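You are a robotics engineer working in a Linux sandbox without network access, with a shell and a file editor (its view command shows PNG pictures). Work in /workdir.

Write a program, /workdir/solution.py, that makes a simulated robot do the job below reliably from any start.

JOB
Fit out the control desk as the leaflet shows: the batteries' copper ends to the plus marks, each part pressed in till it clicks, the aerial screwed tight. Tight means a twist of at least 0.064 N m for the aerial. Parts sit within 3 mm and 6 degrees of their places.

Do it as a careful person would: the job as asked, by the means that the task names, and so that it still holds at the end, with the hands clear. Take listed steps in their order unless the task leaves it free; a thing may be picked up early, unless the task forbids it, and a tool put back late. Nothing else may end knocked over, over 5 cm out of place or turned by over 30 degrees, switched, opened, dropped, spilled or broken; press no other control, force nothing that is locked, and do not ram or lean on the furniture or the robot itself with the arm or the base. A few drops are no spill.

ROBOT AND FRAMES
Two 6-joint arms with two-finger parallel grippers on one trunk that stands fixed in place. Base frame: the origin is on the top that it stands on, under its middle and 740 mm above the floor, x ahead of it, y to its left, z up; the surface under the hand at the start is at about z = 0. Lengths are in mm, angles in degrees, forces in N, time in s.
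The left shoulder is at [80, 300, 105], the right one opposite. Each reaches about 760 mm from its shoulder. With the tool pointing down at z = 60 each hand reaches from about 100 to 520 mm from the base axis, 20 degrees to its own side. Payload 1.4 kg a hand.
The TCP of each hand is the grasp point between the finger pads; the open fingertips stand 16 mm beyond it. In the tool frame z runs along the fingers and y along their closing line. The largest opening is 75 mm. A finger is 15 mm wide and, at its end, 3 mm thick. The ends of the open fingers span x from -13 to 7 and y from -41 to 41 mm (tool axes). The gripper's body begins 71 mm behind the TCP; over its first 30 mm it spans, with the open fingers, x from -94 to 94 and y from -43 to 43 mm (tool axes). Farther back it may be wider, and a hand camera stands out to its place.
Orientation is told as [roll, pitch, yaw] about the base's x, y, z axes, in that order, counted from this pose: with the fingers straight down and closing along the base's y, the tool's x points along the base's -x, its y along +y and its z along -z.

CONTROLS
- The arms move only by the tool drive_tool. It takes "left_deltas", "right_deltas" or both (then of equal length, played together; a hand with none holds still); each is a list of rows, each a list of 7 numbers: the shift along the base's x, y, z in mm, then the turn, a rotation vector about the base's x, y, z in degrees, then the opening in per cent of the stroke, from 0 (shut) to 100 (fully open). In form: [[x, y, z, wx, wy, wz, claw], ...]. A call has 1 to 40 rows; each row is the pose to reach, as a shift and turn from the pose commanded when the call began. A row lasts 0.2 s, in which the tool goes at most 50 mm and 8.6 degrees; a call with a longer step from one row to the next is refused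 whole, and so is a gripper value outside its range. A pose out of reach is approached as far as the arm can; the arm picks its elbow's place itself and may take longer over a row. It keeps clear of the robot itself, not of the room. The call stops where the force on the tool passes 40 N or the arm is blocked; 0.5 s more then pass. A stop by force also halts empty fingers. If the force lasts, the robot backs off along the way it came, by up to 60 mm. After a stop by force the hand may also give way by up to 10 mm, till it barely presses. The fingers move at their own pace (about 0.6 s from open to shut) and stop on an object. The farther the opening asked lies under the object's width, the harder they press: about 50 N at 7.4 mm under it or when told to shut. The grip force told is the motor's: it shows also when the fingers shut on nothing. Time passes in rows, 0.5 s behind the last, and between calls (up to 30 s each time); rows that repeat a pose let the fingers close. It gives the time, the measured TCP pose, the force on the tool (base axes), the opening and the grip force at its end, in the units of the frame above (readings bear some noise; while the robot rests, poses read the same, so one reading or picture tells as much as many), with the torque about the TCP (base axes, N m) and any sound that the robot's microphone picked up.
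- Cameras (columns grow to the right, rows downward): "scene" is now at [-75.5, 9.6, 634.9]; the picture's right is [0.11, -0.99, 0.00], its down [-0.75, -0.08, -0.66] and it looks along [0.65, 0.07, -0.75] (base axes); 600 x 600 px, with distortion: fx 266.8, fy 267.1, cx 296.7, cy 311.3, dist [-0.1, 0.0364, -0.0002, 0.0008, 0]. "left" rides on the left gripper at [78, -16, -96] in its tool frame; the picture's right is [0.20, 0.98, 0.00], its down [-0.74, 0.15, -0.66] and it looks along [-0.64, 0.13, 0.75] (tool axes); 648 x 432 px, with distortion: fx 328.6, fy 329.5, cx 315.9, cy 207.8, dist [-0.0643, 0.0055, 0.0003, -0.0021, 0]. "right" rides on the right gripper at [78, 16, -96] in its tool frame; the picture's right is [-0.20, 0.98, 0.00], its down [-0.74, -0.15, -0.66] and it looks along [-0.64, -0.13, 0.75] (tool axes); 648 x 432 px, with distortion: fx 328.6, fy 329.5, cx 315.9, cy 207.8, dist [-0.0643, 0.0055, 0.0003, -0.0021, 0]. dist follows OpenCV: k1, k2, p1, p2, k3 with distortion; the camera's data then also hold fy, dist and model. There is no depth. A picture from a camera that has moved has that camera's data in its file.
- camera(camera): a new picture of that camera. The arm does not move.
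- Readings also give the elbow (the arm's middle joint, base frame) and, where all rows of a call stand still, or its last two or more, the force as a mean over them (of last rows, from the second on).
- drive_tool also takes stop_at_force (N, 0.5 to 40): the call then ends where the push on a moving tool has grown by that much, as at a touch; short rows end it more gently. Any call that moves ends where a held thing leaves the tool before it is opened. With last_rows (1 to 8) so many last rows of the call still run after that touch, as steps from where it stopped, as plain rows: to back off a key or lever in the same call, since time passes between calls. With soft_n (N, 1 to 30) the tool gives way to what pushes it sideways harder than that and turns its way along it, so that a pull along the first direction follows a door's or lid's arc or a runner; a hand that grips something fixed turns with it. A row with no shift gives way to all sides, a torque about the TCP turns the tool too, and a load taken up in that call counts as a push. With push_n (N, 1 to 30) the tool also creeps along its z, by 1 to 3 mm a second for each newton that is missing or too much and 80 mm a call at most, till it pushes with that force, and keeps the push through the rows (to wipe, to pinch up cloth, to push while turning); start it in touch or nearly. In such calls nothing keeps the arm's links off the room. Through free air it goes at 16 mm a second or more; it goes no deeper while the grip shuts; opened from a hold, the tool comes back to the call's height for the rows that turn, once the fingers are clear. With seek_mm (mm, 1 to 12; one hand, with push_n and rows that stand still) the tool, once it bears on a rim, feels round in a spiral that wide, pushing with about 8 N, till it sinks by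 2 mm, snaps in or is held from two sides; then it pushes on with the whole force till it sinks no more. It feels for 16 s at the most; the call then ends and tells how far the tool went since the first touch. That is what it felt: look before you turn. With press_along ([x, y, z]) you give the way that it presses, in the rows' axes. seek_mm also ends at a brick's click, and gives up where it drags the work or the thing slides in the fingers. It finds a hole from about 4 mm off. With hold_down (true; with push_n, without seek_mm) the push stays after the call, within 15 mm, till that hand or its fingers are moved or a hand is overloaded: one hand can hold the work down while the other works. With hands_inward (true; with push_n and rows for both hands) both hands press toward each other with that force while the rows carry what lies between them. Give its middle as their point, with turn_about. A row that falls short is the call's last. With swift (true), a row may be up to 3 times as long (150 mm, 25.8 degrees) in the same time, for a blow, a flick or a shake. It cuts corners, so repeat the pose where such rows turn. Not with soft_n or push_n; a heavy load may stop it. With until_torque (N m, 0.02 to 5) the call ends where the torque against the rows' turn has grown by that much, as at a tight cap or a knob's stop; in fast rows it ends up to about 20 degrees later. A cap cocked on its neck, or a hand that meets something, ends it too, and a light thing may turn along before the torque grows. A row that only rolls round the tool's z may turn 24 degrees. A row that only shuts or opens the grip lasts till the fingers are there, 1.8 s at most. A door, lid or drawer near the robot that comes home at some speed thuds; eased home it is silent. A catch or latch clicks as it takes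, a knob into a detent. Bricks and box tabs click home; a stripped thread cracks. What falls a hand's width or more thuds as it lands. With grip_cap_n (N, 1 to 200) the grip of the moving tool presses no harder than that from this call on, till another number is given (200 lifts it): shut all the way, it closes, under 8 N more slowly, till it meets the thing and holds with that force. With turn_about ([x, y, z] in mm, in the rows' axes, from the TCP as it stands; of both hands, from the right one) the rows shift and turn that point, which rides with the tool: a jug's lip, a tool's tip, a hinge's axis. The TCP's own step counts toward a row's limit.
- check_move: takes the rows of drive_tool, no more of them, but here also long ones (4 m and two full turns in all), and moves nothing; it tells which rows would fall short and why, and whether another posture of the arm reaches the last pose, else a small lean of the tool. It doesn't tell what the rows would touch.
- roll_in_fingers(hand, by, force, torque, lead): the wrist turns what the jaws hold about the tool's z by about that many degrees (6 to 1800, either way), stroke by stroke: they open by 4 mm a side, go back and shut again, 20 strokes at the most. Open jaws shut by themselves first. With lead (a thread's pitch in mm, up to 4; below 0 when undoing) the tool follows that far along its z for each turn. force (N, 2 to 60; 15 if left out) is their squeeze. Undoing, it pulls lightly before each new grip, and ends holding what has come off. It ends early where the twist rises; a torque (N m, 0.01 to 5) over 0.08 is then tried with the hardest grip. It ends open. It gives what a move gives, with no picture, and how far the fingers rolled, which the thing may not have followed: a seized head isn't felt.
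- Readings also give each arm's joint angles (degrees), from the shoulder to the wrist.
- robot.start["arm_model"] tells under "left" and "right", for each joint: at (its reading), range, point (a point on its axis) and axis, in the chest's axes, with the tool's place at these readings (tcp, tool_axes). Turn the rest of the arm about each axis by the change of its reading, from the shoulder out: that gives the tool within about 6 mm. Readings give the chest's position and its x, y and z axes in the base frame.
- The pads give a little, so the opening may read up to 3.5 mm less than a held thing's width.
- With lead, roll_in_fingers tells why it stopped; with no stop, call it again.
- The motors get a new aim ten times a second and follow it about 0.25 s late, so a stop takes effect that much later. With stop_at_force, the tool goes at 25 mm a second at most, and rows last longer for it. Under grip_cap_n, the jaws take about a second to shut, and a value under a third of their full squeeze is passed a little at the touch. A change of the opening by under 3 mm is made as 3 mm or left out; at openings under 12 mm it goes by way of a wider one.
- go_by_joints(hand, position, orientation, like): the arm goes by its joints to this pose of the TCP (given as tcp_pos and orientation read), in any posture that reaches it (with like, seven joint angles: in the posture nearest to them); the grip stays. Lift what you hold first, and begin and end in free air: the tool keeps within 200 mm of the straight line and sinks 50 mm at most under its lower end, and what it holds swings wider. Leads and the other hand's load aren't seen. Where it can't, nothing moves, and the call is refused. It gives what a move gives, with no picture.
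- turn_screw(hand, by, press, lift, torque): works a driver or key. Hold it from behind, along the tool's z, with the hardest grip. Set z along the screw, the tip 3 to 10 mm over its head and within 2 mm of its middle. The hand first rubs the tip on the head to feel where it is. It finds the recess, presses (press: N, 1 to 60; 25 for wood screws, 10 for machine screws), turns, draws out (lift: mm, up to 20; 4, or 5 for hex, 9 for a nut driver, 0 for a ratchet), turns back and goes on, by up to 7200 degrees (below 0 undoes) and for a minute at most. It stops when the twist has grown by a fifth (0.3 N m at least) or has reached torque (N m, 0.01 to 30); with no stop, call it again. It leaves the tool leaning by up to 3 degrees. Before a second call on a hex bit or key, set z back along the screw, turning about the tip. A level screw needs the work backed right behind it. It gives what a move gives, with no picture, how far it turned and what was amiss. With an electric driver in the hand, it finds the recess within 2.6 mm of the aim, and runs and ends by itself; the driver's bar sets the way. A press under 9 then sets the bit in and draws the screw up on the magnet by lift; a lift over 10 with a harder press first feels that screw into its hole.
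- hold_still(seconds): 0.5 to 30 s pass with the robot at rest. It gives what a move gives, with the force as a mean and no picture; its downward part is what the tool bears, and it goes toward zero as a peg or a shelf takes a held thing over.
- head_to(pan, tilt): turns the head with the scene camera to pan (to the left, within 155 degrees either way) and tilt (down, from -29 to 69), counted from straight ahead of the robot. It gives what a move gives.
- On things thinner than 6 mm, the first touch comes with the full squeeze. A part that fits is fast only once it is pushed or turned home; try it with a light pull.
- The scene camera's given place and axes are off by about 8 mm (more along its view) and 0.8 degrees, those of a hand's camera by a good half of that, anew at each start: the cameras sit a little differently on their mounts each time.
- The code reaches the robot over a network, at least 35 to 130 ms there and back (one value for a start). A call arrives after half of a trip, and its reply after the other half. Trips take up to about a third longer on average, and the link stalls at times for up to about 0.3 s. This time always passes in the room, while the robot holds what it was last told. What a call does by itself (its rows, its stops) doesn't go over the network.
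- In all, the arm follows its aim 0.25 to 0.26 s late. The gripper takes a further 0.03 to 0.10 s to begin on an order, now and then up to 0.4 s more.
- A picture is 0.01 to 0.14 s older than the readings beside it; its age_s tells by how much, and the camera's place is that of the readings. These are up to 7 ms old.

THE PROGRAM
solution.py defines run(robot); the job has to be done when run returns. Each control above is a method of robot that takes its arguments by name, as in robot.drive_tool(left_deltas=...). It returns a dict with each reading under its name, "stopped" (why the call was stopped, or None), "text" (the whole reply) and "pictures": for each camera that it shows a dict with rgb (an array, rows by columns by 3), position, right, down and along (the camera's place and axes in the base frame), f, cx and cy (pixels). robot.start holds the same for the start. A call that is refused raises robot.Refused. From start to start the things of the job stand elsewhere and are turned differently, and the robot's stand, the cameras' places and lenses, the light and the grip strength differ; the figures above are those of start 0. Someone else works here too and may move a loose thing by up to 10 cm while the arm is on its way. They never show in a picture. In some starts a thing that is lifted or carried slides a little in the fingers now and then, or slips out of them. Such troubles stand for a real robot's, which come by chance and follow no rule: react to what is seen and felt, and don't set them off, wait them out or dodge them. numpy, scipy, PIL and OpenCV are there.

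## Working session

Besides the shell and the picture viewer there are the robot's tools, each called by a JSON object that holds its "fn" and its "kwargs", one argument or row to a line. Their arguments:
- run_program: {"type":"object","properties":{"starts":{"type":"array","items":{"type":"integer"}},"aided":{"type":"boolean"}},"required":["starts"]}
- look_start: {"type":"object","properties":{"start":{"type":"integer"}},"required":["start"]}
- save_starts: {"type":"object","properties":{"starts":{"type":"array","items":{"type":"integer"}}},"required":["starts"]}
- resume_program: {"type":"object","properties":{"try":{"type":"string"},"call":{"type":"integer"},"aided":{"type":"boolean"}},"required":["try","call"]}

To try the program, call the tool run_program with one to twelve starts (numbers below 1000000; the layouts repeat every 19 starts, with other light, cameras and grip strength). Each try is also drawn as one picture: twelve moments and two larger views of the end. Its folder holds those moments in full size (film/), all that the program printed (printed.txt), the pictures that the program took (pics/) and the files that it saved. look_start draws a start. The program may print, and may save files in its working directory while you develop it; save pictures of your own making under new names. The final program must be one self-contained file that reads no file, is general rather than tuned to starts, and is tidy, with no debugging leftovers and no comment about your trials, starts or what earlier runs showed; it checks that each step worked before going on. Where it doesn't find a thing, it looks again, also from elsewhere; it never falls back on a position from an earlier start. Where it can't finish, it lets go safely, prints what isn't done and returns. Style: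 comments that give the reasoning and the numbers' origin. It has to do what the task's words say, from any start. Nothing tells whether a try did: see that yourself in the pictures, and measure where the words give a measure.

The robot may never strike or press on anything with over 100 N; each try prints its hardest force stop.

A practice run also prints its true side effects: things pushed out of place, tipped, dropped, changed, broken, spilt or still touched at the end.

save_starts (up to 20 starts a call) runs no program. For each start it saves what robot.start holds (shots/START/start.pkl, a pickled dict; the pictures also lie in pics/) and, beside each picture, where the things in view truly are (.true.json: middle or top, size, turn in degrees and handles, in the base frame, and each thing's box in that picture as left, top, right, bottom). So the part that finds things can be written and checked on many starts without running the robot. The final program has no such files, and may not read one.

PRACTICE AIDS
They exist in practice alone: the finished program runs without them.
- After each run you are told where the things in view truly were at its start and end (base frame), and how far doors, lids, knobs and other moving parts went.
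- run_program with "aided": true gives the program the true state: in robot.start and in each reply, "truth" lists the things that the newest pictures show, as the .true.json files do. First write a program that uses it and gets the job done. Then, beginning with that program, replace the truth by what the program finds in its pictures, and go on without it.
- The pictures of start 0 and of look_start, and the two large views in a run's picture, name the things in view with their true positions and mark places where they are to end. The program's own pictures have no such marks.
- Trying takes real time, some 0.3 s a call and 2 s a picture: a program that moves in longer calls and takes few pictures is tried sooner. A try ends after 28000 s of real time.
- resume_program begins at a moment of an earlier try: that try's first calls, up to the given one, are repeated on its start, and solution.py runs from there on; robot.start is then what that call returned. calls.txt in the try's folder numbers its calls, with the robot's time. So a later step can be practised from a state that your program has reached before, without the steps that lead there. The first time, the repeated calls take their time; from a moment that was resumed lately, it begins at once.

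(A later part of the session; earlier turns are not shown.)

View /workdir/v/a.png

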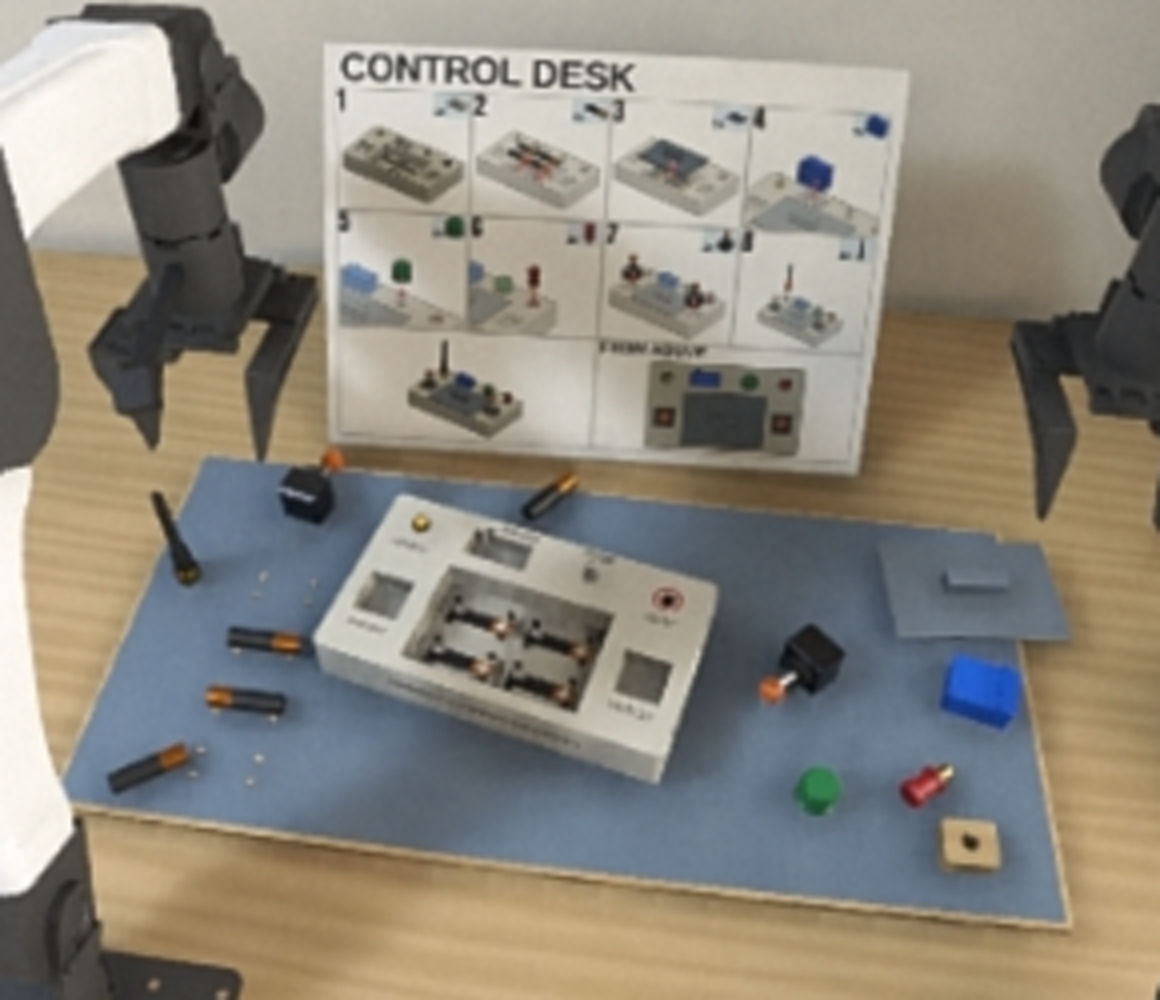

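View /workdir/v/b.png

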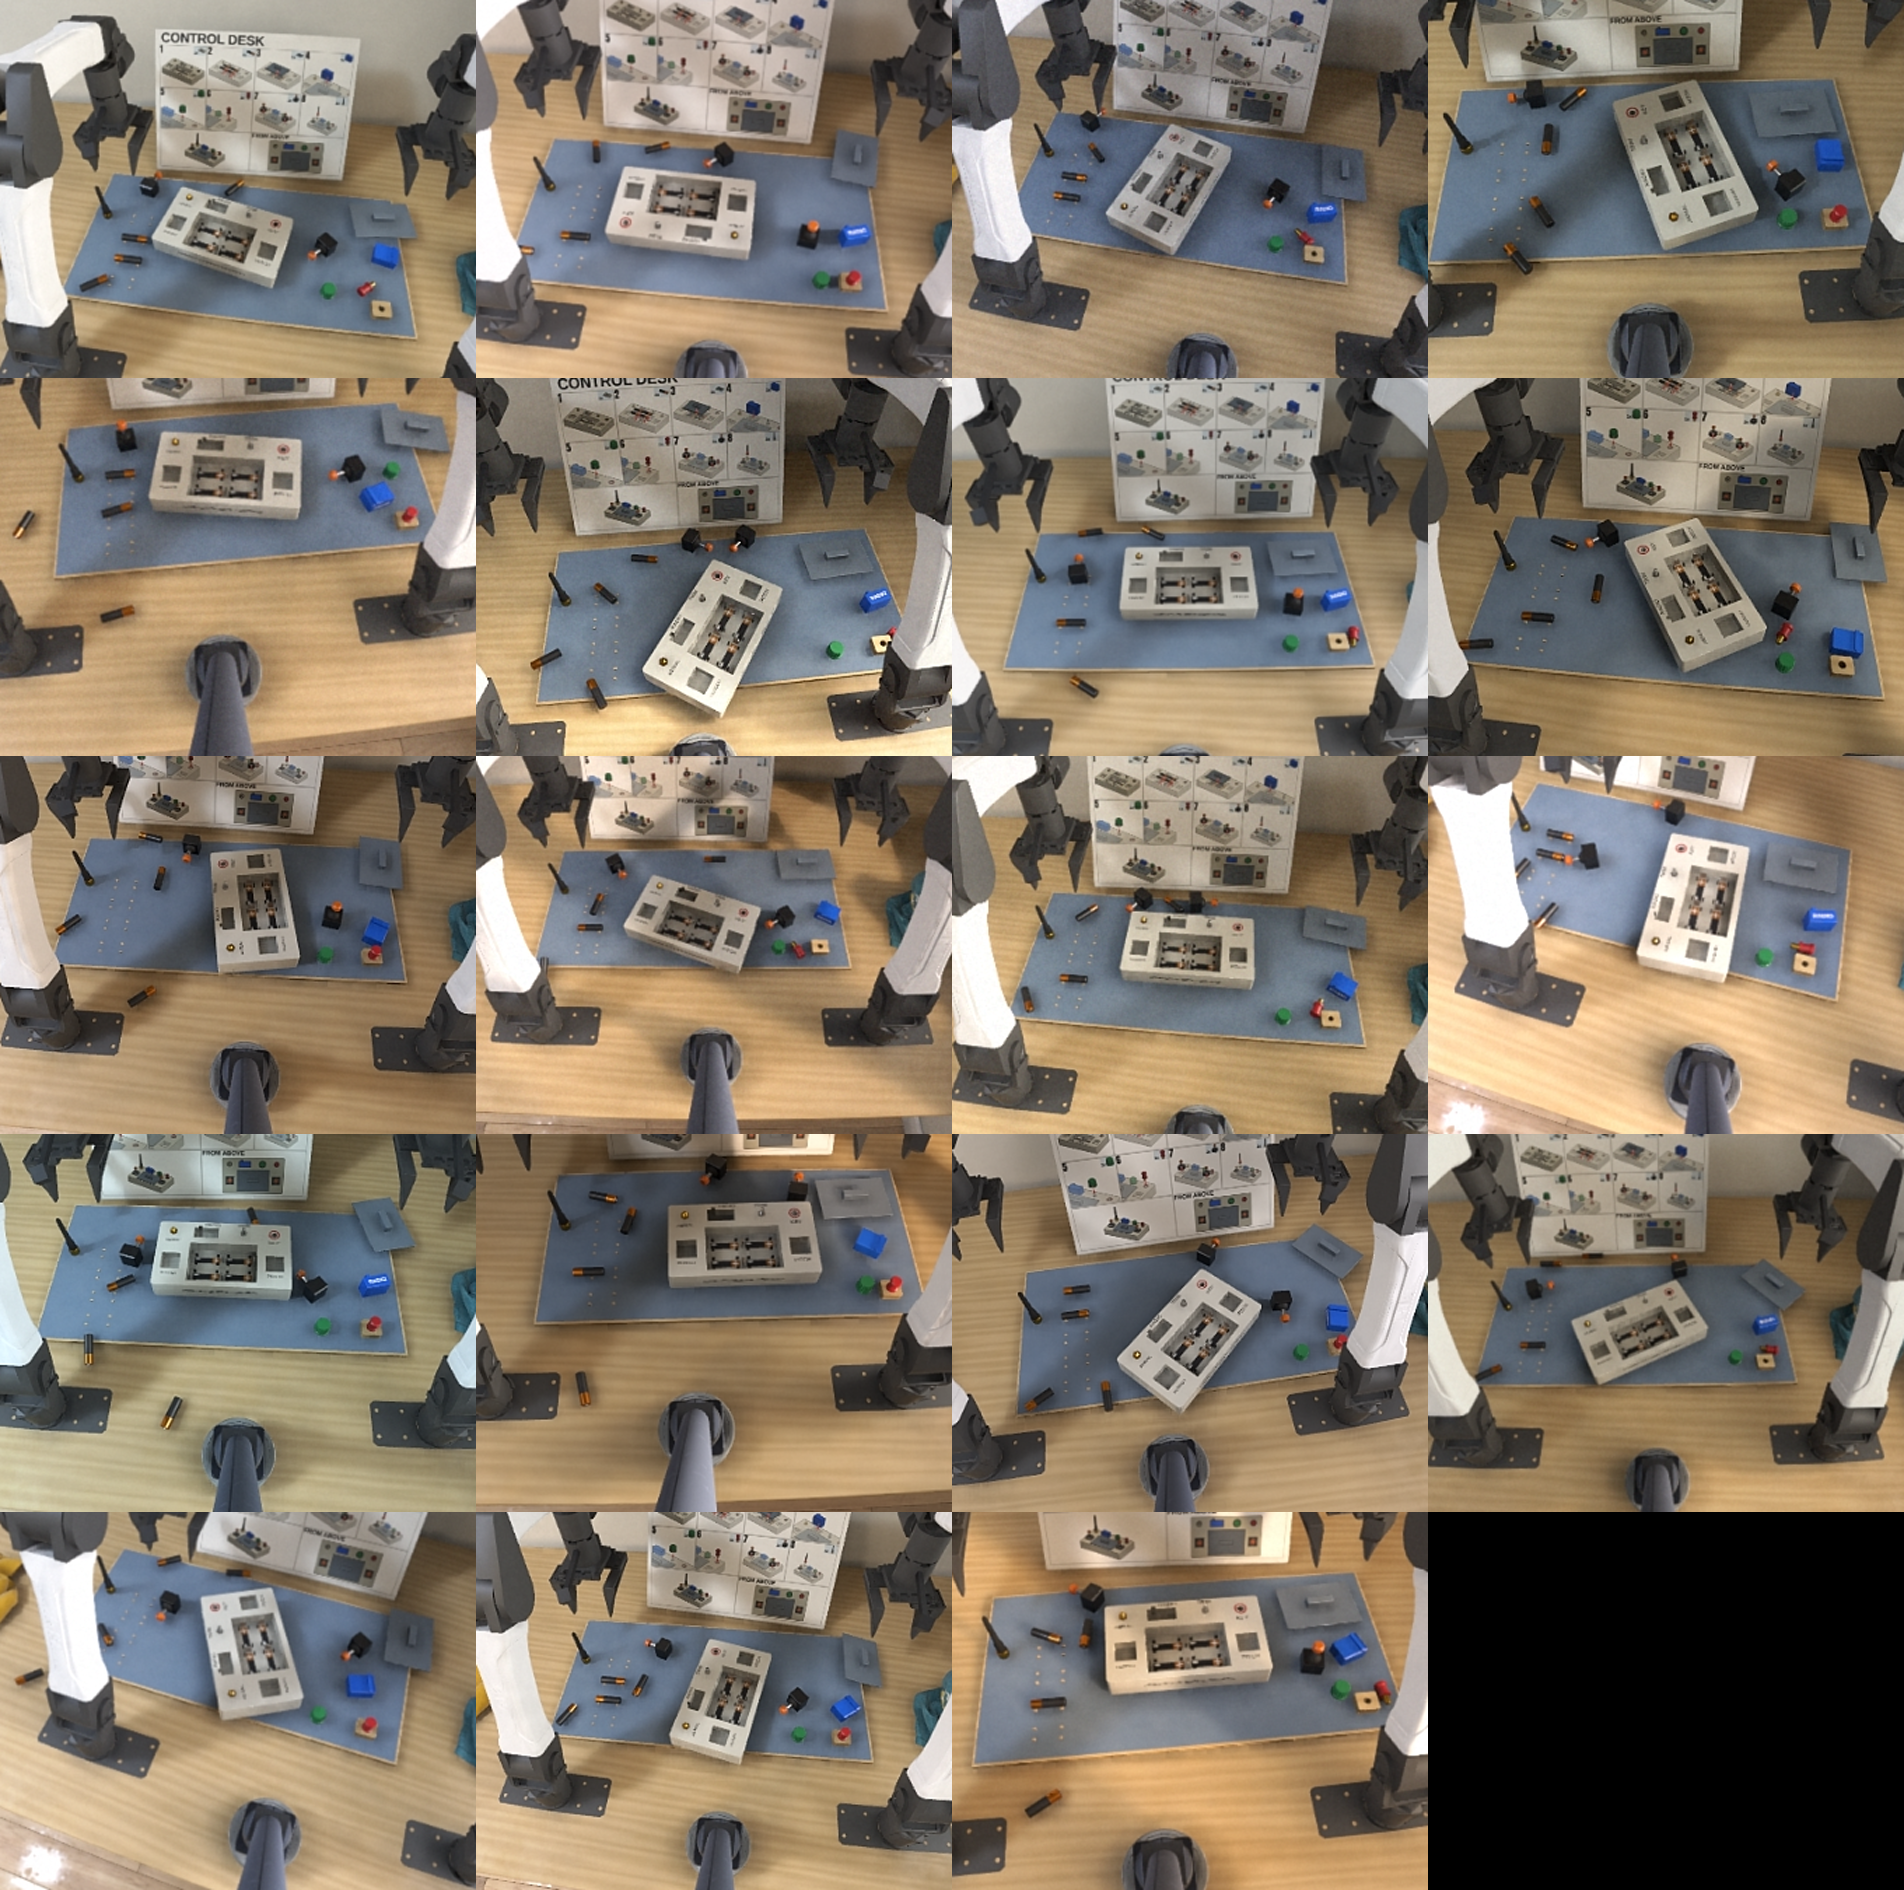

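```bash
cd /workdir; python3 -c "
import json,pickle,collections
by=collections.defaultdict(list)
for i in range(19):
    th={}
    for c in ['scene','left','right']:
        for t in json.load(open(f'shots/{i}/pics/000_{c}.true.json'))['things']:
            th[(t['name'],tuple(t['centre']))]=t
    for (n,c),t in th.items(): by[n].append((i,t))
for n,l in by.items():
    print('==',n, set(k for i,t in l for k in t))
    if n in('teal t-shirt','duster'):
        print([ (i,t['centre']) for i,t in l]); continue
    for i,t in l: print(i,[int(x) for x in t['centre']],[int(x) for x in t.get('size',[])],t.get('yaw'),t.get('tilt'),t.get('foot_top_z'))
"
```

```text
== control desk {'yaw', 'tilt', 'box', 'centre', 'size', 'name', 'foot_top_z'}
0 [324, 73, 35] [234, 134, 52] -104.0 0 [9.0, 61.0]
1 [262, 67, 35] [234, 134, 52] 87.0 0 [9.0, 61.0]
2 [306, 102, 35] [234, 134, 52] -19.0 0 [9.0, 61.0]
3 [259, -52, 35] [234, 134, 52] 17.0 0 [9.0, 61.0]
4 [318, -34, 35] [234, 134, 52] -100.0 0 [9.0, 61.0]
5 [208, -41, 35] [234, 134, 52] -33.0 0 [9.0, 61.0]
6 [330, -10, 35] [234, 134, 52] -90.0 0 [9.0, 61.0]
7 [320, 13, 35] [234, 134, 52] 28.0 0 [9.0, 61.0]
8 [296, 1, 35] [234, 134, 52] 8.0 0 [9.0, 61.0]
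9 [261, 36, 35] [234, 134, 52] -110.0 0 [9.0, 61.0]
10 [330, 40, 35] [234, 134, 52] -90.0 0 [9.0, 61.0]
11 [266, 74, 35] [234, 134, 52] 3.0 0 [9.0, 61.0]
12 [330, 40, 35] [234, 134, 52] -90.0 0 [9.0, 61.0]
13 [294, -78, 35] [234, 134, 52] -89.0 0 [9.0, 61.0]
14 [214, -59, 35] [234, 134, 52] -46.0 0 [9.0, 61.0]
15 [282, 32, 35] [234, 134, 52] -64.0 0 [9.0, 61.0]
16 [289, 115, 35] [234, 134, 52] 28.0 0 [9.0, 61.0]
17 [271, 16, 35] [234, 134, 52] -12.0 0 [9.0, 61.0]
18 [325, -58, 35] [234, 134, 52] -90.0 0 [9.0, 61.0]
== battery {'yaw', 'tilt', 'centre', 'size', 'name', 'foot_top_z'}
0 [202, 290, 16] [50, 14, 14] -54.0 0 [9.0, 23.0]
0 [256, 244, 16] [50, 14, 14] 89.0 8 [8.0, 24.0]
0 [302, 244, 16] [50, 14, 14] -91.0 8 [8.0, 24.0]
0 [453, 67, 16] [50, 14, 14] -37.0 0 [9.0, 23.0]
1 [172, 333, 16] [50, 14, 14] -93.0 11 [8.0, 24.0]
1 [205, 245, 16] [50, 14, 14] 90.0 8 [8.0, 24.0]
1 [387, 251, 16] [50, 14, 14] 15.0 11 [8.0, 24.0]
1 [406, 134, 16] [50, 14, 14] -66.0 11 [8.0, 24.0]
2 [255, 295, 16] [50, 14, 14] 90.0 8 [8.0, 24.0]
2 [301, 295, 16] [50, 14, 14] -90.0 8 [8.0, 24.0]
2 [365, 270, 16] [50, 14, 14] 45.0 0 [9.0, 23.0]
3 [123, 172, 16] [50, 14, 14] 41.0 11 [8.0, 24.0]
3 [190, 145, 16] [50, 14, 14] 34.0 11 [8.0, 24.0]
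3 [309, 145, 16] [50, 14, 14] 179.0 11 [8.0, 24.0]
3 [385, 110, 16] [50, 14, 14] -43.0 11 [8.0, 24.0]
4 [104, 148, 7] [50, 14, 14] -78.0 0 [0.0, 14.0]
4 [272, 308, 7] [50, 14, 14] 154.0 83 [-1.0, 15.0]
4 [277, 149, 16] [50, 14, 14] -76.0 11 [8.0, 24.0]
4 [347, 145, 16] [50, 14, 14] -90.0 8 [8.0, 24.0]
5 [128, 152, 16] [50, 14, 14] 28.0 11 [8.0, 24.0]
5 [191, 239, 16] [50, 14, 14] 116.0 11 [8.0, 24.0]
5 [378, 77, 16] [50, 14, 14] -101.0 11 [8.0, 24.0]
5 [309, 148, 16] [50, 14, 14] 43.0 47 [6.0, 26.0]
6 [145, 159, 7] [50, 14, 14] 59.0 0 [0.0, 14.0]
6 [255, 195, 16] [50, 14, 14] 90.0 8 [8.0, 24.0]
6 [459, 60, 16] [50, 14, 14] 58.0 0 [9.0, 23.0]
6 [462, 189, 16] [50, 14, 14] 99.0 0 [9.0, 23.0]
7 [199, 327, 16] [50, 14, 14] 101.0 0 [9.0, 23.0]
7 [255, 245, 16] [50, 14, 14] 90.0 8 [8.0, 24.0]
7 [315, 161, 16] [50, 14, 14] -178.0 0 [9.0, 23.0]
7 [404, 236, 16] [50, 14, 14] -111.0 0 [9.0, 23.0]
8 [125, 175, 7] [50, 14, 14] -50.0 61 [-2.0, 17.0]
8 [249, 333, 16] [50, 14, 14] 136.0 11 [8.0, 24.0]
8 [467, 215, 16] [50, 14, 14] 74.0 11 [8.0, 24.0]
8 [362, 179, 16] [50, 14, 14] -4.0 11 [8.0, 24.0]
9 [161, 321, 14] [50, 14, 14] -179.0 18 [-1.0, 28.0]
9 [255, 245, 16] [50, 14, 14] 90.0 8 [8.0, 24.0]
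9 [433, -7, 16] [50, 14, 14] 88.0 0 [9.0, 23.0]
9 [312, 240, 16] [50, 14, 14] -12.0 0 [9.0, 23.0]
10 [205, 317, 16] [50, 14, 14] -150.0 0 [9.0, 23.0]
10 [255, 245, 16] [50, 14, 14] 90.0 8 [8.0, 24.0]
10 [446, 81, 16] [50, 14, 14] 48.0 0 [9.0, 23.0]
10 [410, 256, 16] [50, 14, 14] -42.0 0 [9.0, 23.0]
11 [184, 303, 16] [50, 14, 14] 163.0 11 [8.0, 24.0]
11 [255, 386, 16] [50, 14, 14] 165.0 11 [8.0, 24.0]
11 [301, 345, 16] [50, 14, 14] -90.0 8 [8.0, 24.0]
11 [347, 345, 16] [50, 14, 14] -90.0 8 [8.0, 24.0]
12 [155, 249, 12] [50, 14, 14] -172.0 14 [-1.0, 26.0]
12 [60, 103, 7] [50, 14, 14] 160.0 0 [0.0, 14.0]
12 [281, 217, 16] [50, 14, 14] 121.0 0 [9.0, 23.0]
12 [436, -12, 16] [50, 14, 14] -162.0 0 [9.0, 23.0]
13 [67, 163, 7] [50, 14, 14] -165.0 0 [0.0, 14.0]
13 [256, 169, 16] [50, 14, 14] 90.0 11 [8.0, 24.0]
13 [406, 156, 16] [50, 14, 14] -106.0 11 [8.0, 24.0]
13 [354, 109, 16] [50, 14, 14] -14.0 11 [8.0, 24.0]
14 [142, 207, 16] [50, 14, 14] 121.0 11 [8.0, 24.0]
14 [133, 95, 16] [50, 14, 14] 5.0 11 [8.0, 24.0]
14 [352, 143, 16] [50, 14, 14] 89.0 11 [8.0, 24.0]
14 [297, 145, 16] [50, 14, 14] -90.0 8 [8.0, 24.0]
15 [196, 320, 16] [50, 14, 14] -60.0 0 [9.0, 23.0]
15 [255, 245, 16] [50, 14, 14] 90.0 8 [8.0, 24.0]
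15 [501, 149, 7] [50, 14, 14] 92.0 102 [-1.0, 15.0]
15 [469, 241, 16] [50, 14, 14] -91.0 0 [9.0, 23.0]
16 [127, 471, 7] [50, 14, 14] 134.0 0 [0.0, 14.0]
16 [246, 375, 16] [50, 14, 14] -132.0 11 [8.0, 24.0]
16 [456, 337, 16] [50, 14, 14] 127.0 11 [8.0, 24.0]
16 [468, 190, 16] [50, 14, 14] -77.0 11 [8.0, 24.0]
17 [206, 319, 16] [50, 14, 14] -26.0 0 [9.0, 23.0]
17 [248, 245, 16] [50, 14, 14] 91.0 8 [8.0, 24.0]
17 [294, 246, 16] [50, 14, 14] -89.0 8 [8.0, 24.0]
17 [287, 187, 16] [50, 14, 14] 167.0 0 [9.0, 23.0]
18 [107, 151, 7] [50, 14, 14] -59.0 0 [0.0, 14.0]
18 [251, 147, 16] [50, 14, 14] 90.0 8 [8.0, 24.0]
18 [367, 92, 16] [50, 14, 14] 170.0 11 [8.0, 24.0]
18 [369, 153, 16] [50, 14, 14] -117.0 11 [8.0, 24.0]
== battery cover {'yaw', 'tilt', 'box', 'centre', 'size', 'name', 'foot_top_z'}
0 [401, -240, 20] [124, 84, 22] 95.0 0 [9.0, 31.0]
1 [417, -248, 20] [124, 84, 22] 169.0 0 [9.0, 31.0]
2 [397, -219, 20] [124, 84, 22] 179.0 0 [9.0, 31.0]
3 [345, -232, 20] [124, 84, 22] -87.0 0 [9.0, 31.0]
4 [394, -378, 19] [124, 84, 22] 82.0 8 [-1.0, 39.0]
5 [345, -282, 20] [124, 84, 22] -87.0 0 [9.0, 31.0]
6 [395, -232, 20] [124, 84, 22] -87.0 0 [9.0, 31.0]
7 [430, -266, 20] [124, 84, 22] 179.0 0 [9.0, 31.0]
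8 [426, -253, 20] [124, 84, 22] 173.0 0 [9.0, 31.0]
9 [421, -210, 20] [124, 84, 22] -88.0 0 [9.0, 31.0]
10 [416, -245, 20] [124, 84, 22] -101.0 0 [9.0, 31.0]
11 [395, -82, 20] [124, 84, 22] -87.0 0 [9.0, 31.0]
12 [439, -260, 20] [124, 84, 22] 15.0 0 [9.0, 31.0]
13 [395, -282, 20] [124, 84, 22] -87.0 0 [9.0, 31.0]
14 [373, -364, 20] [124, 84, 22] 37.0 0 [9.0, 31.0]
15 [405, -263, 20] [124, 84, 22] 40.0 0 [9.0, 31.0]
16 [417, -158, 20] [124, 84, 22] 2.0 0 [9.0, 31.0]
17 [404, -272, 19] [124, 84, 22] -2.0 12 [-1.0, 40.0]
18 [389, -281, 20] [124, 84, 22] -87.0 0 [9.0, 31.0]
== radio module {'yaw', 'tilt', 'box', 'centre', 'size', 'name', 'foot_top_z'}
0 [314, -232, 22] [43, 26, 34] 74.0 90 [9.0, 35.0]
1 [242, -221, 26] [43, 26, 34] -75.0 0 [9.0, 43.0]
2 [292, -171, 26] [43, 26, 34] -75.0 0 [9.0, 43.0]
3 [263, -272, 22] [43, 26, 34] -4.0 90 [9.0, 35.0]
4 [257, -271, 22] [43, 26, 34] -73.0 90 [9.0, 35.0]
5 [242, -321, 26] [43, 26, 34] -75.0 0 [9.0, 43.0]
6 [292, -271, 26] [43, 26, 34] -75.0 0 [9.0, 43.0]
7 [249, -221, 22] [43, 26, 34] 80.0 90 [9.0, 35.0]
8 [260, -222, 22] [43, 26, 34] 154.0 90 [9.0, 35.0]
9 [290, -237, 22] [43, 26, 34] -120.0 90 [9.0, 35.0]
10 [278, -239, 22] [43, 26, 34] -122.0 90 [9.0, 35.0]
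11 [292, -121, 26] [43, 26, 34] -75.0 0 [9.0, 43.0]
12 [292, -221, 26] [43, 26, 34] -75.0 0 [9.0, 43.0]
13 [296, -292, 22] [43, 26, 34] 59.0 90 [9.0, 35.0]
14 [215, -327, 22] [43, 26, 34] 164.0 90 [9.0, 35.0]
15 [292, -221, 26] [43, 26, 34] -75.0 0 [9.0, 43.0]
16 [286, -87, 22] [43, 26, 34] 106.0 90 [9.0, 35.0]
17 [276, -223, 22] [43, 26, 34] 127.0 90 [9.0, 35.0]
18 [296, -305, 22] [43, 26, 34] 110.0 90 [9.0, 35.0]
== trim knob {'yaw', 'tilt', 'centre', 'size', 'name', 'foot_top_z'}
0 [234, -121, 19] [26, 26, 19] 106.0 0 [9.0, 28.0]
1 [162, -164, 19] [26, 26, 19] 93.0 0 [9.0, 28.0]
2 [222, -95, 19] [26, 26, 19] -147.0 0 [9.0, 28.0]
3 [165, -194, 19] [26, 26, 19] 101.0 0 [9.0, 28.0]
4 [308, -311, 19] [26, 26, 19] -164.0 0 [9.0, 28.0]
5 [162, -230, 19] [26, 26, 19] -90.0 0 [9.0, 28.0]
6 [212, -180, 19] [26, 26, 19] -90.0 0 [9.0, 28.0]
7 [212, -130, 19] [26, 26, 19] -90.0 0 [9.0, 28.0]
8 [212, -130, 19] [26, 26, 19] -90.0 0 [9.0, 28.0]
9 [212, -130, 19] [26, 26, 19] -90.0 0 [9.0, 28.0]
10 [212, -130, 19] [26, 26, 19] -90.0 0 [9.0, 28.0]
11 [208, -49, 19] [26, 26, 19] 85.0 0 [9.0, 28.0]
12 [212, -130, 19] [26, 26, 19] -90.0 0 [9.0, 28.0]
13 [221, -271, 19] [26, 26, 19] 25.0 0 [9.0, 28.0]
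14 [161, -243, 19] [26, 26, 19] -52.0 0 [9.0, 28.0]
15 [223, -154, 19] [26, 26, 19] 144.0 0 [9.0, 28.0]
16 [212, -30, 19] [26, 26, 19] -90.0 0 [9.0, 28.0]
17 [212, -131, 19] [26, 26, 19] -89.0 0 [9.0, 28.0]
18 [230, -276, 19] [26, 26, 19] -13.0 0 [9.0, 28.0]
== arming plug {'yaw', 'tilt', 'centre', 'size', 'name', 'foot_top_z'}
0 [246, -191, 18] [18, 18, 36] 28.0 90 [9.0, 27.0]
1 [162, -210, 28] [18, 18, 36] -90.0 0 [10.0, 46.0]
2 [244, -143, 18] [18, 18, 36] 94.0 90 [9.0, 27.0]
3 [162, -260, 28] [18, 18, 36] -90.0 0 [10.0, 46.0]
4 [212, -310, 28] [18, 18, 36] -90.0 0 [10.0, 46.0]
5 [171, -342, 18] [18, 18, 36] 124.0 90 [9.0, 27.0]
6 [220, -289, 18] [18, 18, 36] -127.0 90 [9.0, 27.0]
7 [257, -129, 18] [18, 18, 36] 79.0 90 [9.0, 27.0]
8 [212, -210, 28] [18, 18, 36] -90.0 0 [10.0, 46.0]
9 [207, -166, 18] [18, 18, 36] 84.0 90 [9.0, 27.0]
10 [234, -191, 18] [18, 18, 36] 49.0 90 [9.0, 27.0]
11 [240, -103, 18] [18, 18, 36] 4.0 90 [7.0, 29.0]
12 [212, -210, 28] [18, 18, 36] -90.0 0 [10.0, 46.0]
13 [212, -310, 28] [18, 18, 36] -90.0 0 [10.0, 46.0]
14 [162, -310, 28] [18, 18, 36] -90.0 0 [10.0, 46.0]
15 [239, -222, 18] [18, 18, 36] 136.0 90 [9.0, 27.0]
16 [212, -110, 28] [18, 18, 36] -90.0 0 [10.0, 46.0]
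17 [214, -211, 28] [18, 18, 36] -89.0 0 [10.0, 46.0]
18 [217, -338, 18] [18, 18, 36] -83.0 90 [6.0, 31.0]
== joystick module {'yaw', 'tilt', 'box', 'centre', 'size', 'name', 'foot_top_z'}
0 [439, 241, 25] [31, 31, 56] -14.0 90 [9.0, 40.0]
0 [313, -109, 25] [31, 31, 56] 133.0 90 [9.0, 40.0]
1 [384, 18, 25] [31, 31, 56] 129.0 90 [9.0, 40.0]
1 [235, -145, 37] [31, 31, 56] -102.0 0 [9.0, 66.0]
2 [450, 298, 25] [31, 31, 56] -30.0 90 [9.0, 40.0]
2 [314, -87, 25] [31, 31, 56] 150.0 90 [9.0, 40.0]
3 [387, 183, 25] [31, 31, 56] 99.0 90 [9.0, 40.0]
3 [226, -196, 25] [31, 31, 56] 33.0 90 [9.0, 40.0]
4 [415, 135, 37] [31, 31, 56] -82.0 0 [9.0, 66.0]
4 [308, -229, 25] [31, 31, 56] 104.0 90 [9.0, 40.0]
5 [399, -26, 25] [31, 31, 56] -110.0 90 [9.0, 40.0]
5 [396, -107, 25] [31, 31, 56] 124.0 90 [9.0, 40.0]
6 [367, 197, 25] [31, 31, 56] 7.0 90 [9.0, 40.0]
6 [285, -195, 37] [31, 31, 56] -102.0 0 [9.0, 66.0]
7 [416, 174, 25] [31, 31, 56] 129.0 90 [9.0, 40.0]
7 [318, -140, 25] [31, 31, 56] -29.0 90 [9.0, 40.0]
8 [427, 127, 25] [31, 31, 56] 172.0 90 [9.0, 40.0]
8 [285, -145, 37] [31, 31, 56] -102.0 0 [9.0, 66.0]
9 [401, 205, 25] [31, 31, 56] -148.0 90 [9.0, 40.0]
9 [269, -134, 25] [31, 31, 56] 122.0 90 [9.0, 40.0]
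10 [438, 154, 25] [31, 31, 56] 140.0 90 [9.0, 40.0]
10 [450, 21, 25] [31, 31, 56] -82.0 90 [9.0, 40.0]
11 [451, 173, 25] [31, 31, 56] 81.0 90 [9.0, 40.0]
11 [304, 286, 25] [31, 31, 56] 122.0 90 [9.0, 40.0]
12 [349, 201, 25] [31, 31, 56] -16.0 90 [9.0, 40.0]
12 [290, -110, 25] [31, 31, 56] 37.0 90 [9.0, 40.0]
13 [449, -34, 25] [31, 31, 56] 158.0 90 [9.0, 40.0]
13 [414, -184, 25] [31, 31, 56] -11.0 90 [9.0, 40.0]
14 [403, -125, 25] [31, 31, 56] -44.0 90 [9.0, 40.0]
14 [249, -232, 25] [31, 31, 56] 176.0 90 [9.0, 40.0]
15 [393, 250, 25] [31, 31, 56] -74.0 90 [9.0, 40.0]
15 [455, -50, 25] [31, 31, 56] 17.0 90 [9.0, 40.0]
16 [333, 289, 25] [31, 31, 56] 175.0 90 [9.0, 40.0]
16 [353, -62, 25] [31, 31, 56] 148.0 90 [9.0, 40.0]
17 [384, 169, 25] [31, 31, 56] 76.0 90 [9.0, 40.0]
17 [273, -117, 25] [31, 31, 56] 137.0 90 [9.0, 40.0]
18 [440, 93, 25] [31, 31, 56] 54.0 90 [9.0, 40.0]
18 [279, -243, 37] [31, 31, 56] -102.0 0 [9.0, 66.0]
== aerial {'yaw', 'tilt', 'centre', 'size', 'name', 'foot_top_z'}
0 [352, 316, 55] [18, 18, 92] -91.0 0 [9.0, 101.0]
1 [300, 318, 55] [18, 18, 92] -90.0 0 [9.0, 101.0]
2 [350, 368, 55] [18, 18, 92] -90.0 0 [9.0, 101.0]
3 [300, 268, 55] [18, 18, 92] -90.0 0 [9.0, 101.0]
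4 [350, 218, 55] [18, 18, 92] -90.0 0 [9.0, 101.0]
5 [300, 218, 55] [18, 18, 92] -90.0 0 [9.0, 101.0]
6 [350, 268, 55] [18, 18, 92] -90.0 0 [9.0, 101.0]
7 [350, 318, 55] [18, 18, 92] -90.0 0 [9.0, 101.0]
8 [350, 318, 55] [18, 18, 92] -90.0 0 [9.0, 101.0]
9 [350, 318, 55] [18, 18, 92] -90.0 0 [9.0, 101.0]
10 [350, 318, 55] [18, 18, 92] -90.0 0 [9.0, 101.0]
11 [350, 418, 55] [18, 18, 92] -90.0 0 [9.0, 101.0]
12 [350, 318, 55] [18, 18, 92] -90.0 0 [9.0, 101.0]
13 [350, 218, 55] [18, 18, 92] -90.0 0 [9.0, 101.0]
14 [300, 218, 55] [18, 18, 92] -90.0 0 [9.0, 101.0]
15 [350, 318, 55] [18, 18, 92] -90.0 0 [9.0, 101.0]
16 [350, 418, 55] [18, 18, 92] -90.0 0 [9.0, 101.0]
17 [341, 319, 55] [18, 18, 92] -89.0 0 [9.0, 101.0]
18 [346, 220, 55] [18, 18, 92] -90.0 0 [9.0, 101.0]
== teal t-shirt {'top_z', 'own_corners', 'neck', 'corners', 'lies_open', 'box', 'centre', 'name'}
[(0, [293.0, -461.0, 32.0]), (1, [243.0, -461.0, 32.0]), (2, [293.0, -411.0, 32.0]), (3, [243.0, -511.0, 32.0]), (4, [293.0, -561.0, 32.0]), (5, [243.0, -561.0, 32.0]), (6, [293.0, -511.0, 32.0]), (7, [293.0, -461.0, 32.0]), (8, [293.0, -461.0, 32.0]), (9, [293.0, -461.0, 32.0]), (10, [293.0, -461.0, 32.0]), (11, [293.0, -361.0, 32.0]), (12, [293.0, -461.0, 32.0]), (13, [293.0, -561.0, 32.0]), (14, [243.0, -561.0, 32.0]), (15, [293.0, -461.0, 32.0]), (16, [293.0, -361.0, 32.0]), (17, [293.0, -461.0, 32.0]), (18, [293.0, -561.0, 32.0])]
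== radio board {'yaw', 'tilt', 'box', 'centre', 'size', 'name', 'foot_top_z'}
0 [318, 38, 12] [620, 300, 23] -91.0 0 [0.0, 23.0]
1 [270, 40, 12] [620, 300, 23] -90.0 0 [0.0, 23.0]
2 [320, 90, 12] [620, 300, 23] -90.0 0 [0.0, 23.0]
3 [270, -10, 12] [620, 300, 23] -90.0 0 [0.0, 23.0]
4 [320, -60, 12] [620, 300, 23] -90.0 0 [0.0, 23.0]
5 [270, -60, 12] [620, 300, 23] -90.0 0 [0.0, 23.0]
6 [320, -10, 12] [620, 300, 23] -90.0 0 [0.0, 23.0]
7 [320, 40, 12] [620, 300, 23] -90.0 0 [0.0, 23.0]
8 [320, 40, 12] [620, 300, 23] -90.0 0 [0.0, 23.0]
9 [320, 40, 12] [620, 300, 23] -90.0 0 [0.0, 23.0]
10 [320, 40, 12] [620, 300, 23] -90.0 0 [0.0, 23.0]
11 [320, 140, 12] [620, 300, 23] -90.0 0 [0.0, 23.0]
12 [320, 40, 12] [620, 300, 23] -90.0 0 [0.0, 23.0]
13 [320, -60, 12] [620, 300, 23] -90.0 0 [0.0, 23.0]
14 [270, -60, 12] [620, 300, 23] -90.0 0 [0.0, 23.0]
15 [320, 40, 12] [620, 300, 23] -90.0 0 [0.0, 23.0]
16 [320, 140, 12] [620, 300, 23] -90.0 0 [0.0, 23.0]
17 [317, 41, 12] [620, 300, 23] -89.0 0 [0.0, 23.0]
18 [315, -58, 12] [620, 300, 23] -90.0 0 [0.0, 23.0]
== duster {'top_z', 'own_corners', 'corners', 'lies_open', 'centre', 'name'}
[(0, [281.0, 564.0, 18.0]), (1, [231.0, 564.0, 18.0]), (2, [281.0, 614.0, 18.0]), (3, [231.0, 514.0, 18.0]), (4, [281.0, 464.0, 18.0]), (5, [231.0, 464.0, 18.0]), (6, [281.0, 514.0, 18.0]), (7, [281.0, 564.0, 18.0]), (8, [281.0, 564.0, 18.0]), (9, [281.0, 564.0, 18.0]), (10, [281.0, 564.0, 18.0]), (11, [281.0, 664.0, 18.0]), (12, [281.0, 564.0, 18.0]), (13, [281.0, 464.0, 18.0]), (14, [231.0, 464.0, 18.0]), (15, [281.0, 564.0, 18.0]), (16, [281.0, 664.0, 18.0]), (17, [281.0, 564.0, 18.0]), (18, [281.0, 464.0, 18.0])]
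== control desk leaflet {'yaw', 'tilt', 'box', 'centre', 'size', 'name', 'foot_top_z'}
0 [602, 43, 133] [420, 193, 265] -88.0 0 [0.0, 265.0]
1 [554, 44, 133] [420, 193, 265] -91.0 0 [0.0, 265.0]
2 [592, 63, 133] [420, 193, 265] -91.0 0 [0.0, 265.0]
3 [536, 50, 133] [420, 193, 265] -89.0 0 [0.0, 265.0]
4 [597, -45, 133] [420, 193, 265] -92.0 0 [0.0, 265.0]
5 [552, 5, 133] [420, 193, 265] -91.0 0 [0.0, 265.0]
6 [605, -68, 133] [420, 193, 265] -89.0 0 [0.0, 265.0]
7 [599, 15, 133] [420, 193, 265] -90.0 0 [0.0, 265.0]
8 [608, 82, 133] [420, 193, 265] -92.0 0 [0.0, 265.0]
9 [600, 77, 133] [420, 193, 265] -92.0 0 [0.0, 265.0]
10 [598, 54, 133] [420, 193, 265] -88.0 0 [0.0, 265.0]
11 [603, 251, 133] [420, 193, 265] -90.0 0 [0.0, 265.0]
12 [592, 96, 133] [420, 193, 265] -88.0 0 [0.0, 265.0]
13 [604, -53, 133] [420, 193, 265] -89.0 0 [0.0, 265.0]
14 [550, -64, 133] [420, 193, 265] -88.0 0 [0.0, 265.0]
15 [605, 91, 133] [420, 193, 265] -88.0 0 [0.0, 265.0]
16 [608, 89, 133] [420, 193, 265] -90.0 0 [0.0, 265.0]
17 [601, 7, 133] [420, 193, 265] -94.0 0 [0.0, 265.0]
18 [605, -52, 133] [420, 193, 265] -93.0 0 [0.0, 265.0]
```

{"fn": "look_start", "kwargs": {
  "start": 1
}}

```text
time: 0.0
left_tcp_pos: [397.0, 296.4, 112.7]
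left_orientation: [-0.3, 1.2, 0.0]
left_wrist_force: [-0.1, 0.2, -0.1]
left_moment: [-0.02, 0.01, 0.04]
left_gripper_width: 74.9
left_grip_force: 0.2
left_joint angles: [0.4, 25.6, 0.0, 76.2, 79.4, 89.7, 0.5]
left_elbow: [194.0, 299.1, 342.8]
right_tcp_pos: [398.9, -296.0, 119.2]
right_orientation: [0.4, 1.7, 0.1]
right_wrist_force: [0.1, -0.2, 0.0]
right_moment: [-0.02, -0.01, -0.04]
right_gripper_width: 74.9
right_grip_force: 0.1
right_joint angles: [0.4, 26.6, 0.0, 73.3, 81.7, 89.6, 0.4]
right_elbow: [198.0, -299.0, 340.8]
chest position: [0.0, 0.1, 105.0]
chest axes: [[1.0, 0.0, 0.0], [0.0, 1.0, 0.0], [0.0, 0.0, 1.0]]
head pan, tilt: [5.0, 55.7]
pictures: runs/002_start1/pics/000_scene.png, runs/002_start1/pics/000_right.png, runs/002_start1/pics/000_left.png
```

View /workdir/runs/002_start1/pics/000_scene.png

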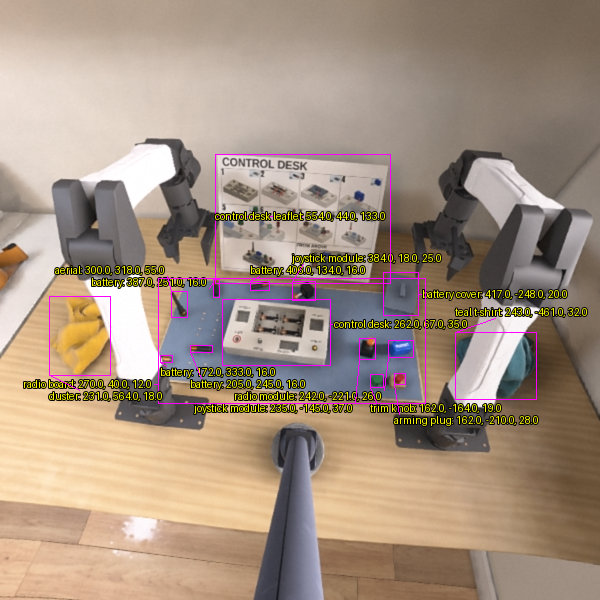

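```bash
cd /workdir; mkdir -p dev; cat > dev/base0.py <<'EOF'
import numpy as np, pickle, time, cv2
from scipy.spatial.transform import Rotation as Rot
R0=np.diag([-1.,1,-1])
def ori2R(o): return Rot.from_euler('xyz',o,degrees=True).as_matrix()@R0
def R2ori(R): return Rot.from_matrix(R@R0).as_euler('xyz',degrees=True)
def rv(v): return Rot.from_rotvec(v,degrees=True).as_matrix()
class X:
    def __init__(s,robot):
        s.r=robot; s.last=robot.start; s.log=[]
        s.cmd={'left':(np.array([400.,296.,120.]),R0.copy()),'right':(np.array([400.,-296.,120.]),R0.copy())}
        s.claw={'left':100,'right':100}
    def call(s,name,**k):
        t=time.time()
        r=getattr(s.r,name)(**k); s.last=r
        s.log.append((name,k,r))
        print('>>',name,{a:(b if 'deltas' not in a else (len(b),np.round(b[-1],1).tolist())) for a,b in k.items()},'pics',list(r.get('pictures',{})),round(time.time()-t,2))
        print(r['text'])
        return r
    def go(s,h,p,R,claw=None,step=30,**k):
        p0,Ra=s.cmd[h]
        if claw is not None: s.claw[h]=claw
        d=np.array(p,float)-p0; w=Rot.from_matrix(R@Ra.T).as_rotvec(degrees=True)
        n=int(max(1,np.ceil(np.linalg.norm(d)/step),np.ceil(np.linalg.norm(w)/7)))
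        rows=[[*(d*(i+1)/n),*(w*(i+1)/n),s.claw[h]] for i in range(n)]
        rows=[[float(x) for x in r] for r in rows]
        rows+=[rows[-1]]
        r=s.call('drive_tool',**{h+'_deltas':rows},**k)
        s.cmd[h]=(np.array(p,float),R)
        return r
    def save(s): pickle.dump(s.log,open('log.pkl','wb'))
EOF
cat dev/base0.py > solution.py; cat >> solution.py <<'EOF'
def run(robot):
    x=X(robot)
    print([m for m in dir(robot) if not m.startswith('_')])
    x.call('head_to',pan=3,tilt=35)
    x.call('camera',camera='scene')
    x.go('left',[400,296,220],R0)
    x.go('left',[380,150,250],rv([0,-25,0]))
    x.call('camera',camera='left')
    x.go('left',[440,130,250],rv([0,-30,0]))
    x.call('camera',camera='left')
    x.go('left',[440,0,250],rv([0,-30,0]))
    x.call('camera',camera='left')
    x.go('left',[440,0,180],rv([0,-30,0]))
    x.call('camera',camera='left')
    x.go('left',[440,130,180],rv([0,-30,0]))
    x.call('camera',camera='left')
    x.go('left',[330,40,180],rv([0,25,0]))
    x.call('camera',camera='left')
    x.go('left',[360,40,110],rv([0,25,0]))
    x.call('camera',camera='left')
    x.go('left',[330,40,110],rv([0,0,0]))
    x.call('camera',camera='left')
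    x.go('left',[400,40,100],rv([0,0,0]),claw=0)
    x.call('camera',camera='left')
    x.save()
EOF
```

```text
(no output)
```

{"fn": "run_program", "kwargs": {
  "starts": [12],
  "aided": true
}}

```text
start 12: the program ran to its end; ended at 15 s after 21 calls; force stops 1, the hardest at 40 N; side effects: none; picture: runs/003_start12/film.png
truly, at the start (base frame, mm): control desk middle [330.0, 40.0, 35.0], turned -90.0 degrees; battery middle [155.0, 249.0, 12.0], turned -172.0 degrees; battery middle [60.0, 103.0, 7.0], turned 160.0 degrees; battery middle [281.0, 217.0, 16.0], turned 121.0 degrees; battery middle [436.0, -12.0, 16.0], turned -162.0 degrees; battery cover middle [439.0, -260.0, 20.0], turned 15.0 degrees; radio module middle [292.0, -221.0, 26.0], turned -75.0 degrees; trim knob middle [212.0, -130.0, 19.0], turned -90.0 degrees; arming plug middle [212.0, -210.0, 28.0], turned -90.0 degrees; joystick module middle [349.0, 201.0, 25.0], turned -16.0 degrees; joystick module middle [290.0, -110.0, 25.0], turned 37.0 degrees; aerial middle [350.0, 318.0, 55.0], turned -90.0 degrees; teal t-shirt middle [293.0, -461.0, 32.0], its own corners (two of the hem, then the upper outer ends) [[214.0, -465.0, 1.0], [286.0, -457.0, 1.0], [342.0, -559.0, 1.0], [238.0, -384.0, 1.0]], the middle of its top edge [377.0, -483.0, 5.0], 21% lying open; control desk leaflet middle [592.0, 96.0, 133.0], turned -88.0 degrees; radio board middle [320.0, 40.0, 12.0], turned -90.0 degrees; duster middle [281.0, 564.0, 18.0], its own corners [[375.0, 616.0, 5.0], [372.0, 529.0, 10.0], [190.0, 557.0, 1.0], [243.0, 650.0, 1.0]], 25% lying open
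truly, at the end (base frame, mm): control desk middle [330.0, 40.0, 35.0], turned -90.0 degrees; battery middle [155.0, 249.0, 12.0], turned -172.0 degrees; battery middle [60.0, 103.0, 7.0], turned 160.0 degrees; battery middle [282.0, 218.0, 16.0], turned 121.0 degrees; battery middle [436.0, -11.0, 16.0], turned -162.0 degrees; battery cover middle [439.0, -260.0, 20.0], turned 15.0 degrees; radio module middle [292.0, -222.0, 26.0], turned -75.0 degrees; trim knob middle [212.0, -130.0, 19.0], turned -90.0 degrees; arming plug middle [212.0, -210.0, 28.0], turned -90.0 degrees; joystick module middle [349.0, 201.0, 25.0], turned -16.0 degrees; joystick module middle [290.0, -110.0, 25.0], turned 37.0 degrees; aerial middle [350.0, 318.0, 55.0], turned -90.0 degrees; teal t-shirt middle [293.0, -461.0, 32.0], its own corners (two of the hem, then the upper outer ends) [[214.0, -465.0, 1.0], [286.0, -457.0, 1.0], [342.0, -559.0, 1.0], [238.0, -384.0, 1.0]], the middle of its top edge [377.0, -483.0, 5.0], 21% lying open; duster middle [281.0, 564.0, 18.0], its own corners [[375.0, 616.0, 5.0], [372.0, 529.0, 10.0], [190.0, 557.0, 1.0], [243.0, 650.0, 1.0]], 25% lying open; control desk leaflet middle [599.0, 90.0, 133.0], turned -90.0 degrees; radio board middle [320.0, 40.0, 12.0], turned -90.0 degrees
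, 0.03, 0.02]
right_gripper_width: 75.0
right_grip_force: 0.1
right_joint angles: [0.4, 26.7, 0.0, 73.2, 82.1, 89.6, 0.4]
right_elbow: [197.8, -299.1, 341.2]
left joints allow a turn about the tool's z of: [120.0, -120.0]
the left forearm leant on something, up to 13 N
chest position: [-0.1, 0.0, 105.0]
chest axes: [[1.0, 0.0, 0.0001], [0.0, 1.0, 0.0001], [-0.0001, -0.0001, 1.0]]
head pan, tilt: [3.0, 35.1]
>> camera {'camera': 'left'} pics ['left'] 1.43
taken
>> drive_tool {'left_deltas': (5, [-30.0, 0.0, 0.0, 0.0, -25.0, 0.0, 100.0])} pics [] 4.58
time: 13.7
left_tcp_pos: [412.0, 318.2, 26.3]
left_orientation: [-0.3, -15.6, 0.2]
left_wrist_force: [-0.1, 1.3, 10.6]
left_moment: [-0.39, 0.16, -0.02]
left_gripper_width: 74.9
left_grip_force: 0.0
left_joint angles: [-3.1, 16.4, 0.0, 108.0, 40.1, 88.9, -2.8]
left_elbow: [154.1, 304.9, 358.2]
right_tcp_pos: [398.3, -296.3, 119.5]
right_orientation: [0.3, 1.9, 0.0]
right_wrist_force: [0.2, -0.1, 0.7]
right_moment: [0.04, 0.0, 0.0]
right_gripper_width: 75.0
right_grip_force: 0.0
right_joint angles: [0.4, 26.7, 0.0, 73.2, 82.1, 89.6, 0.4]
right_elbow: [197.8, -299.1, 341.2]
left joints allow a turn about the tool's z of: [120.0, -120.0]
chest position: [-0.1, 0.0, 105.0]
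chest axes: [[1.0, 0.0, 0.0001], [0.0, 1.0, 0.0001], [-0.0001, -0.0001, 1.0]]
head pan, tilt: [3.0, 35.1]
>> camera {'camera': 'left'} pics ['left'] 1.78
taken
>> drive_tool {'left_deltas': (4, [70.0, 0.0, -10.0, 0.0, 0.0, 0.0, 0.0])} pics [] 2.35
time: 14.7
left_tcp_pos: [415.8, 326.6, 30.0]
left_orientation: [0.8, -16.2, 1.2]
left_wrist_force: [-0.9, 0.7, 0.9]
left_moment: [0.07, 0.02, 0.06]
left_gripper_width: 58.9
left_grip_force: 0.0
left_joint angles: [-3.9, 16.4, 0.0, 107.1, 40.3, 90.1, -2.6]
left_elbow: [154.0, 306.0, 358.2]
right_tcp_pos: [398.3, -296.2, 119.5]
right_orientation: [0.3, 1.9, 0.0]
right_wrist_force: [-0.4, 0.2, 0.8]
right_moment: [0.01, -0.04, 0.0]
right_gripper_width: 75.0
right_grip_force: 0.1
right_joint angles: [0.4, 26.7, 0.0, 73.2, 82.1, 89.6, 0.4]
right_elbow: [197.8, -299.1, 341.2]
left joints allow a turn about the tool's z of: [120.0, -120.0]
chest position: [-0.1, 0.0, 105.0]
chest axes: [[1.0, 0.0, 0.0], [0.0, 1.0, 0.0], [0.0, 0.0, 1.0]]
head pan, tilt: [3.0, 35.1]
stops so far: 1, the hardest at 40 N
stopped in row 2 (left hand): the force on the tool passed its limit at 40 N (the readings are from after the stop); the commanded pose is now the measured one
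>> camera {'camera': 'left'} pics ['left'] 1.3
taken
```

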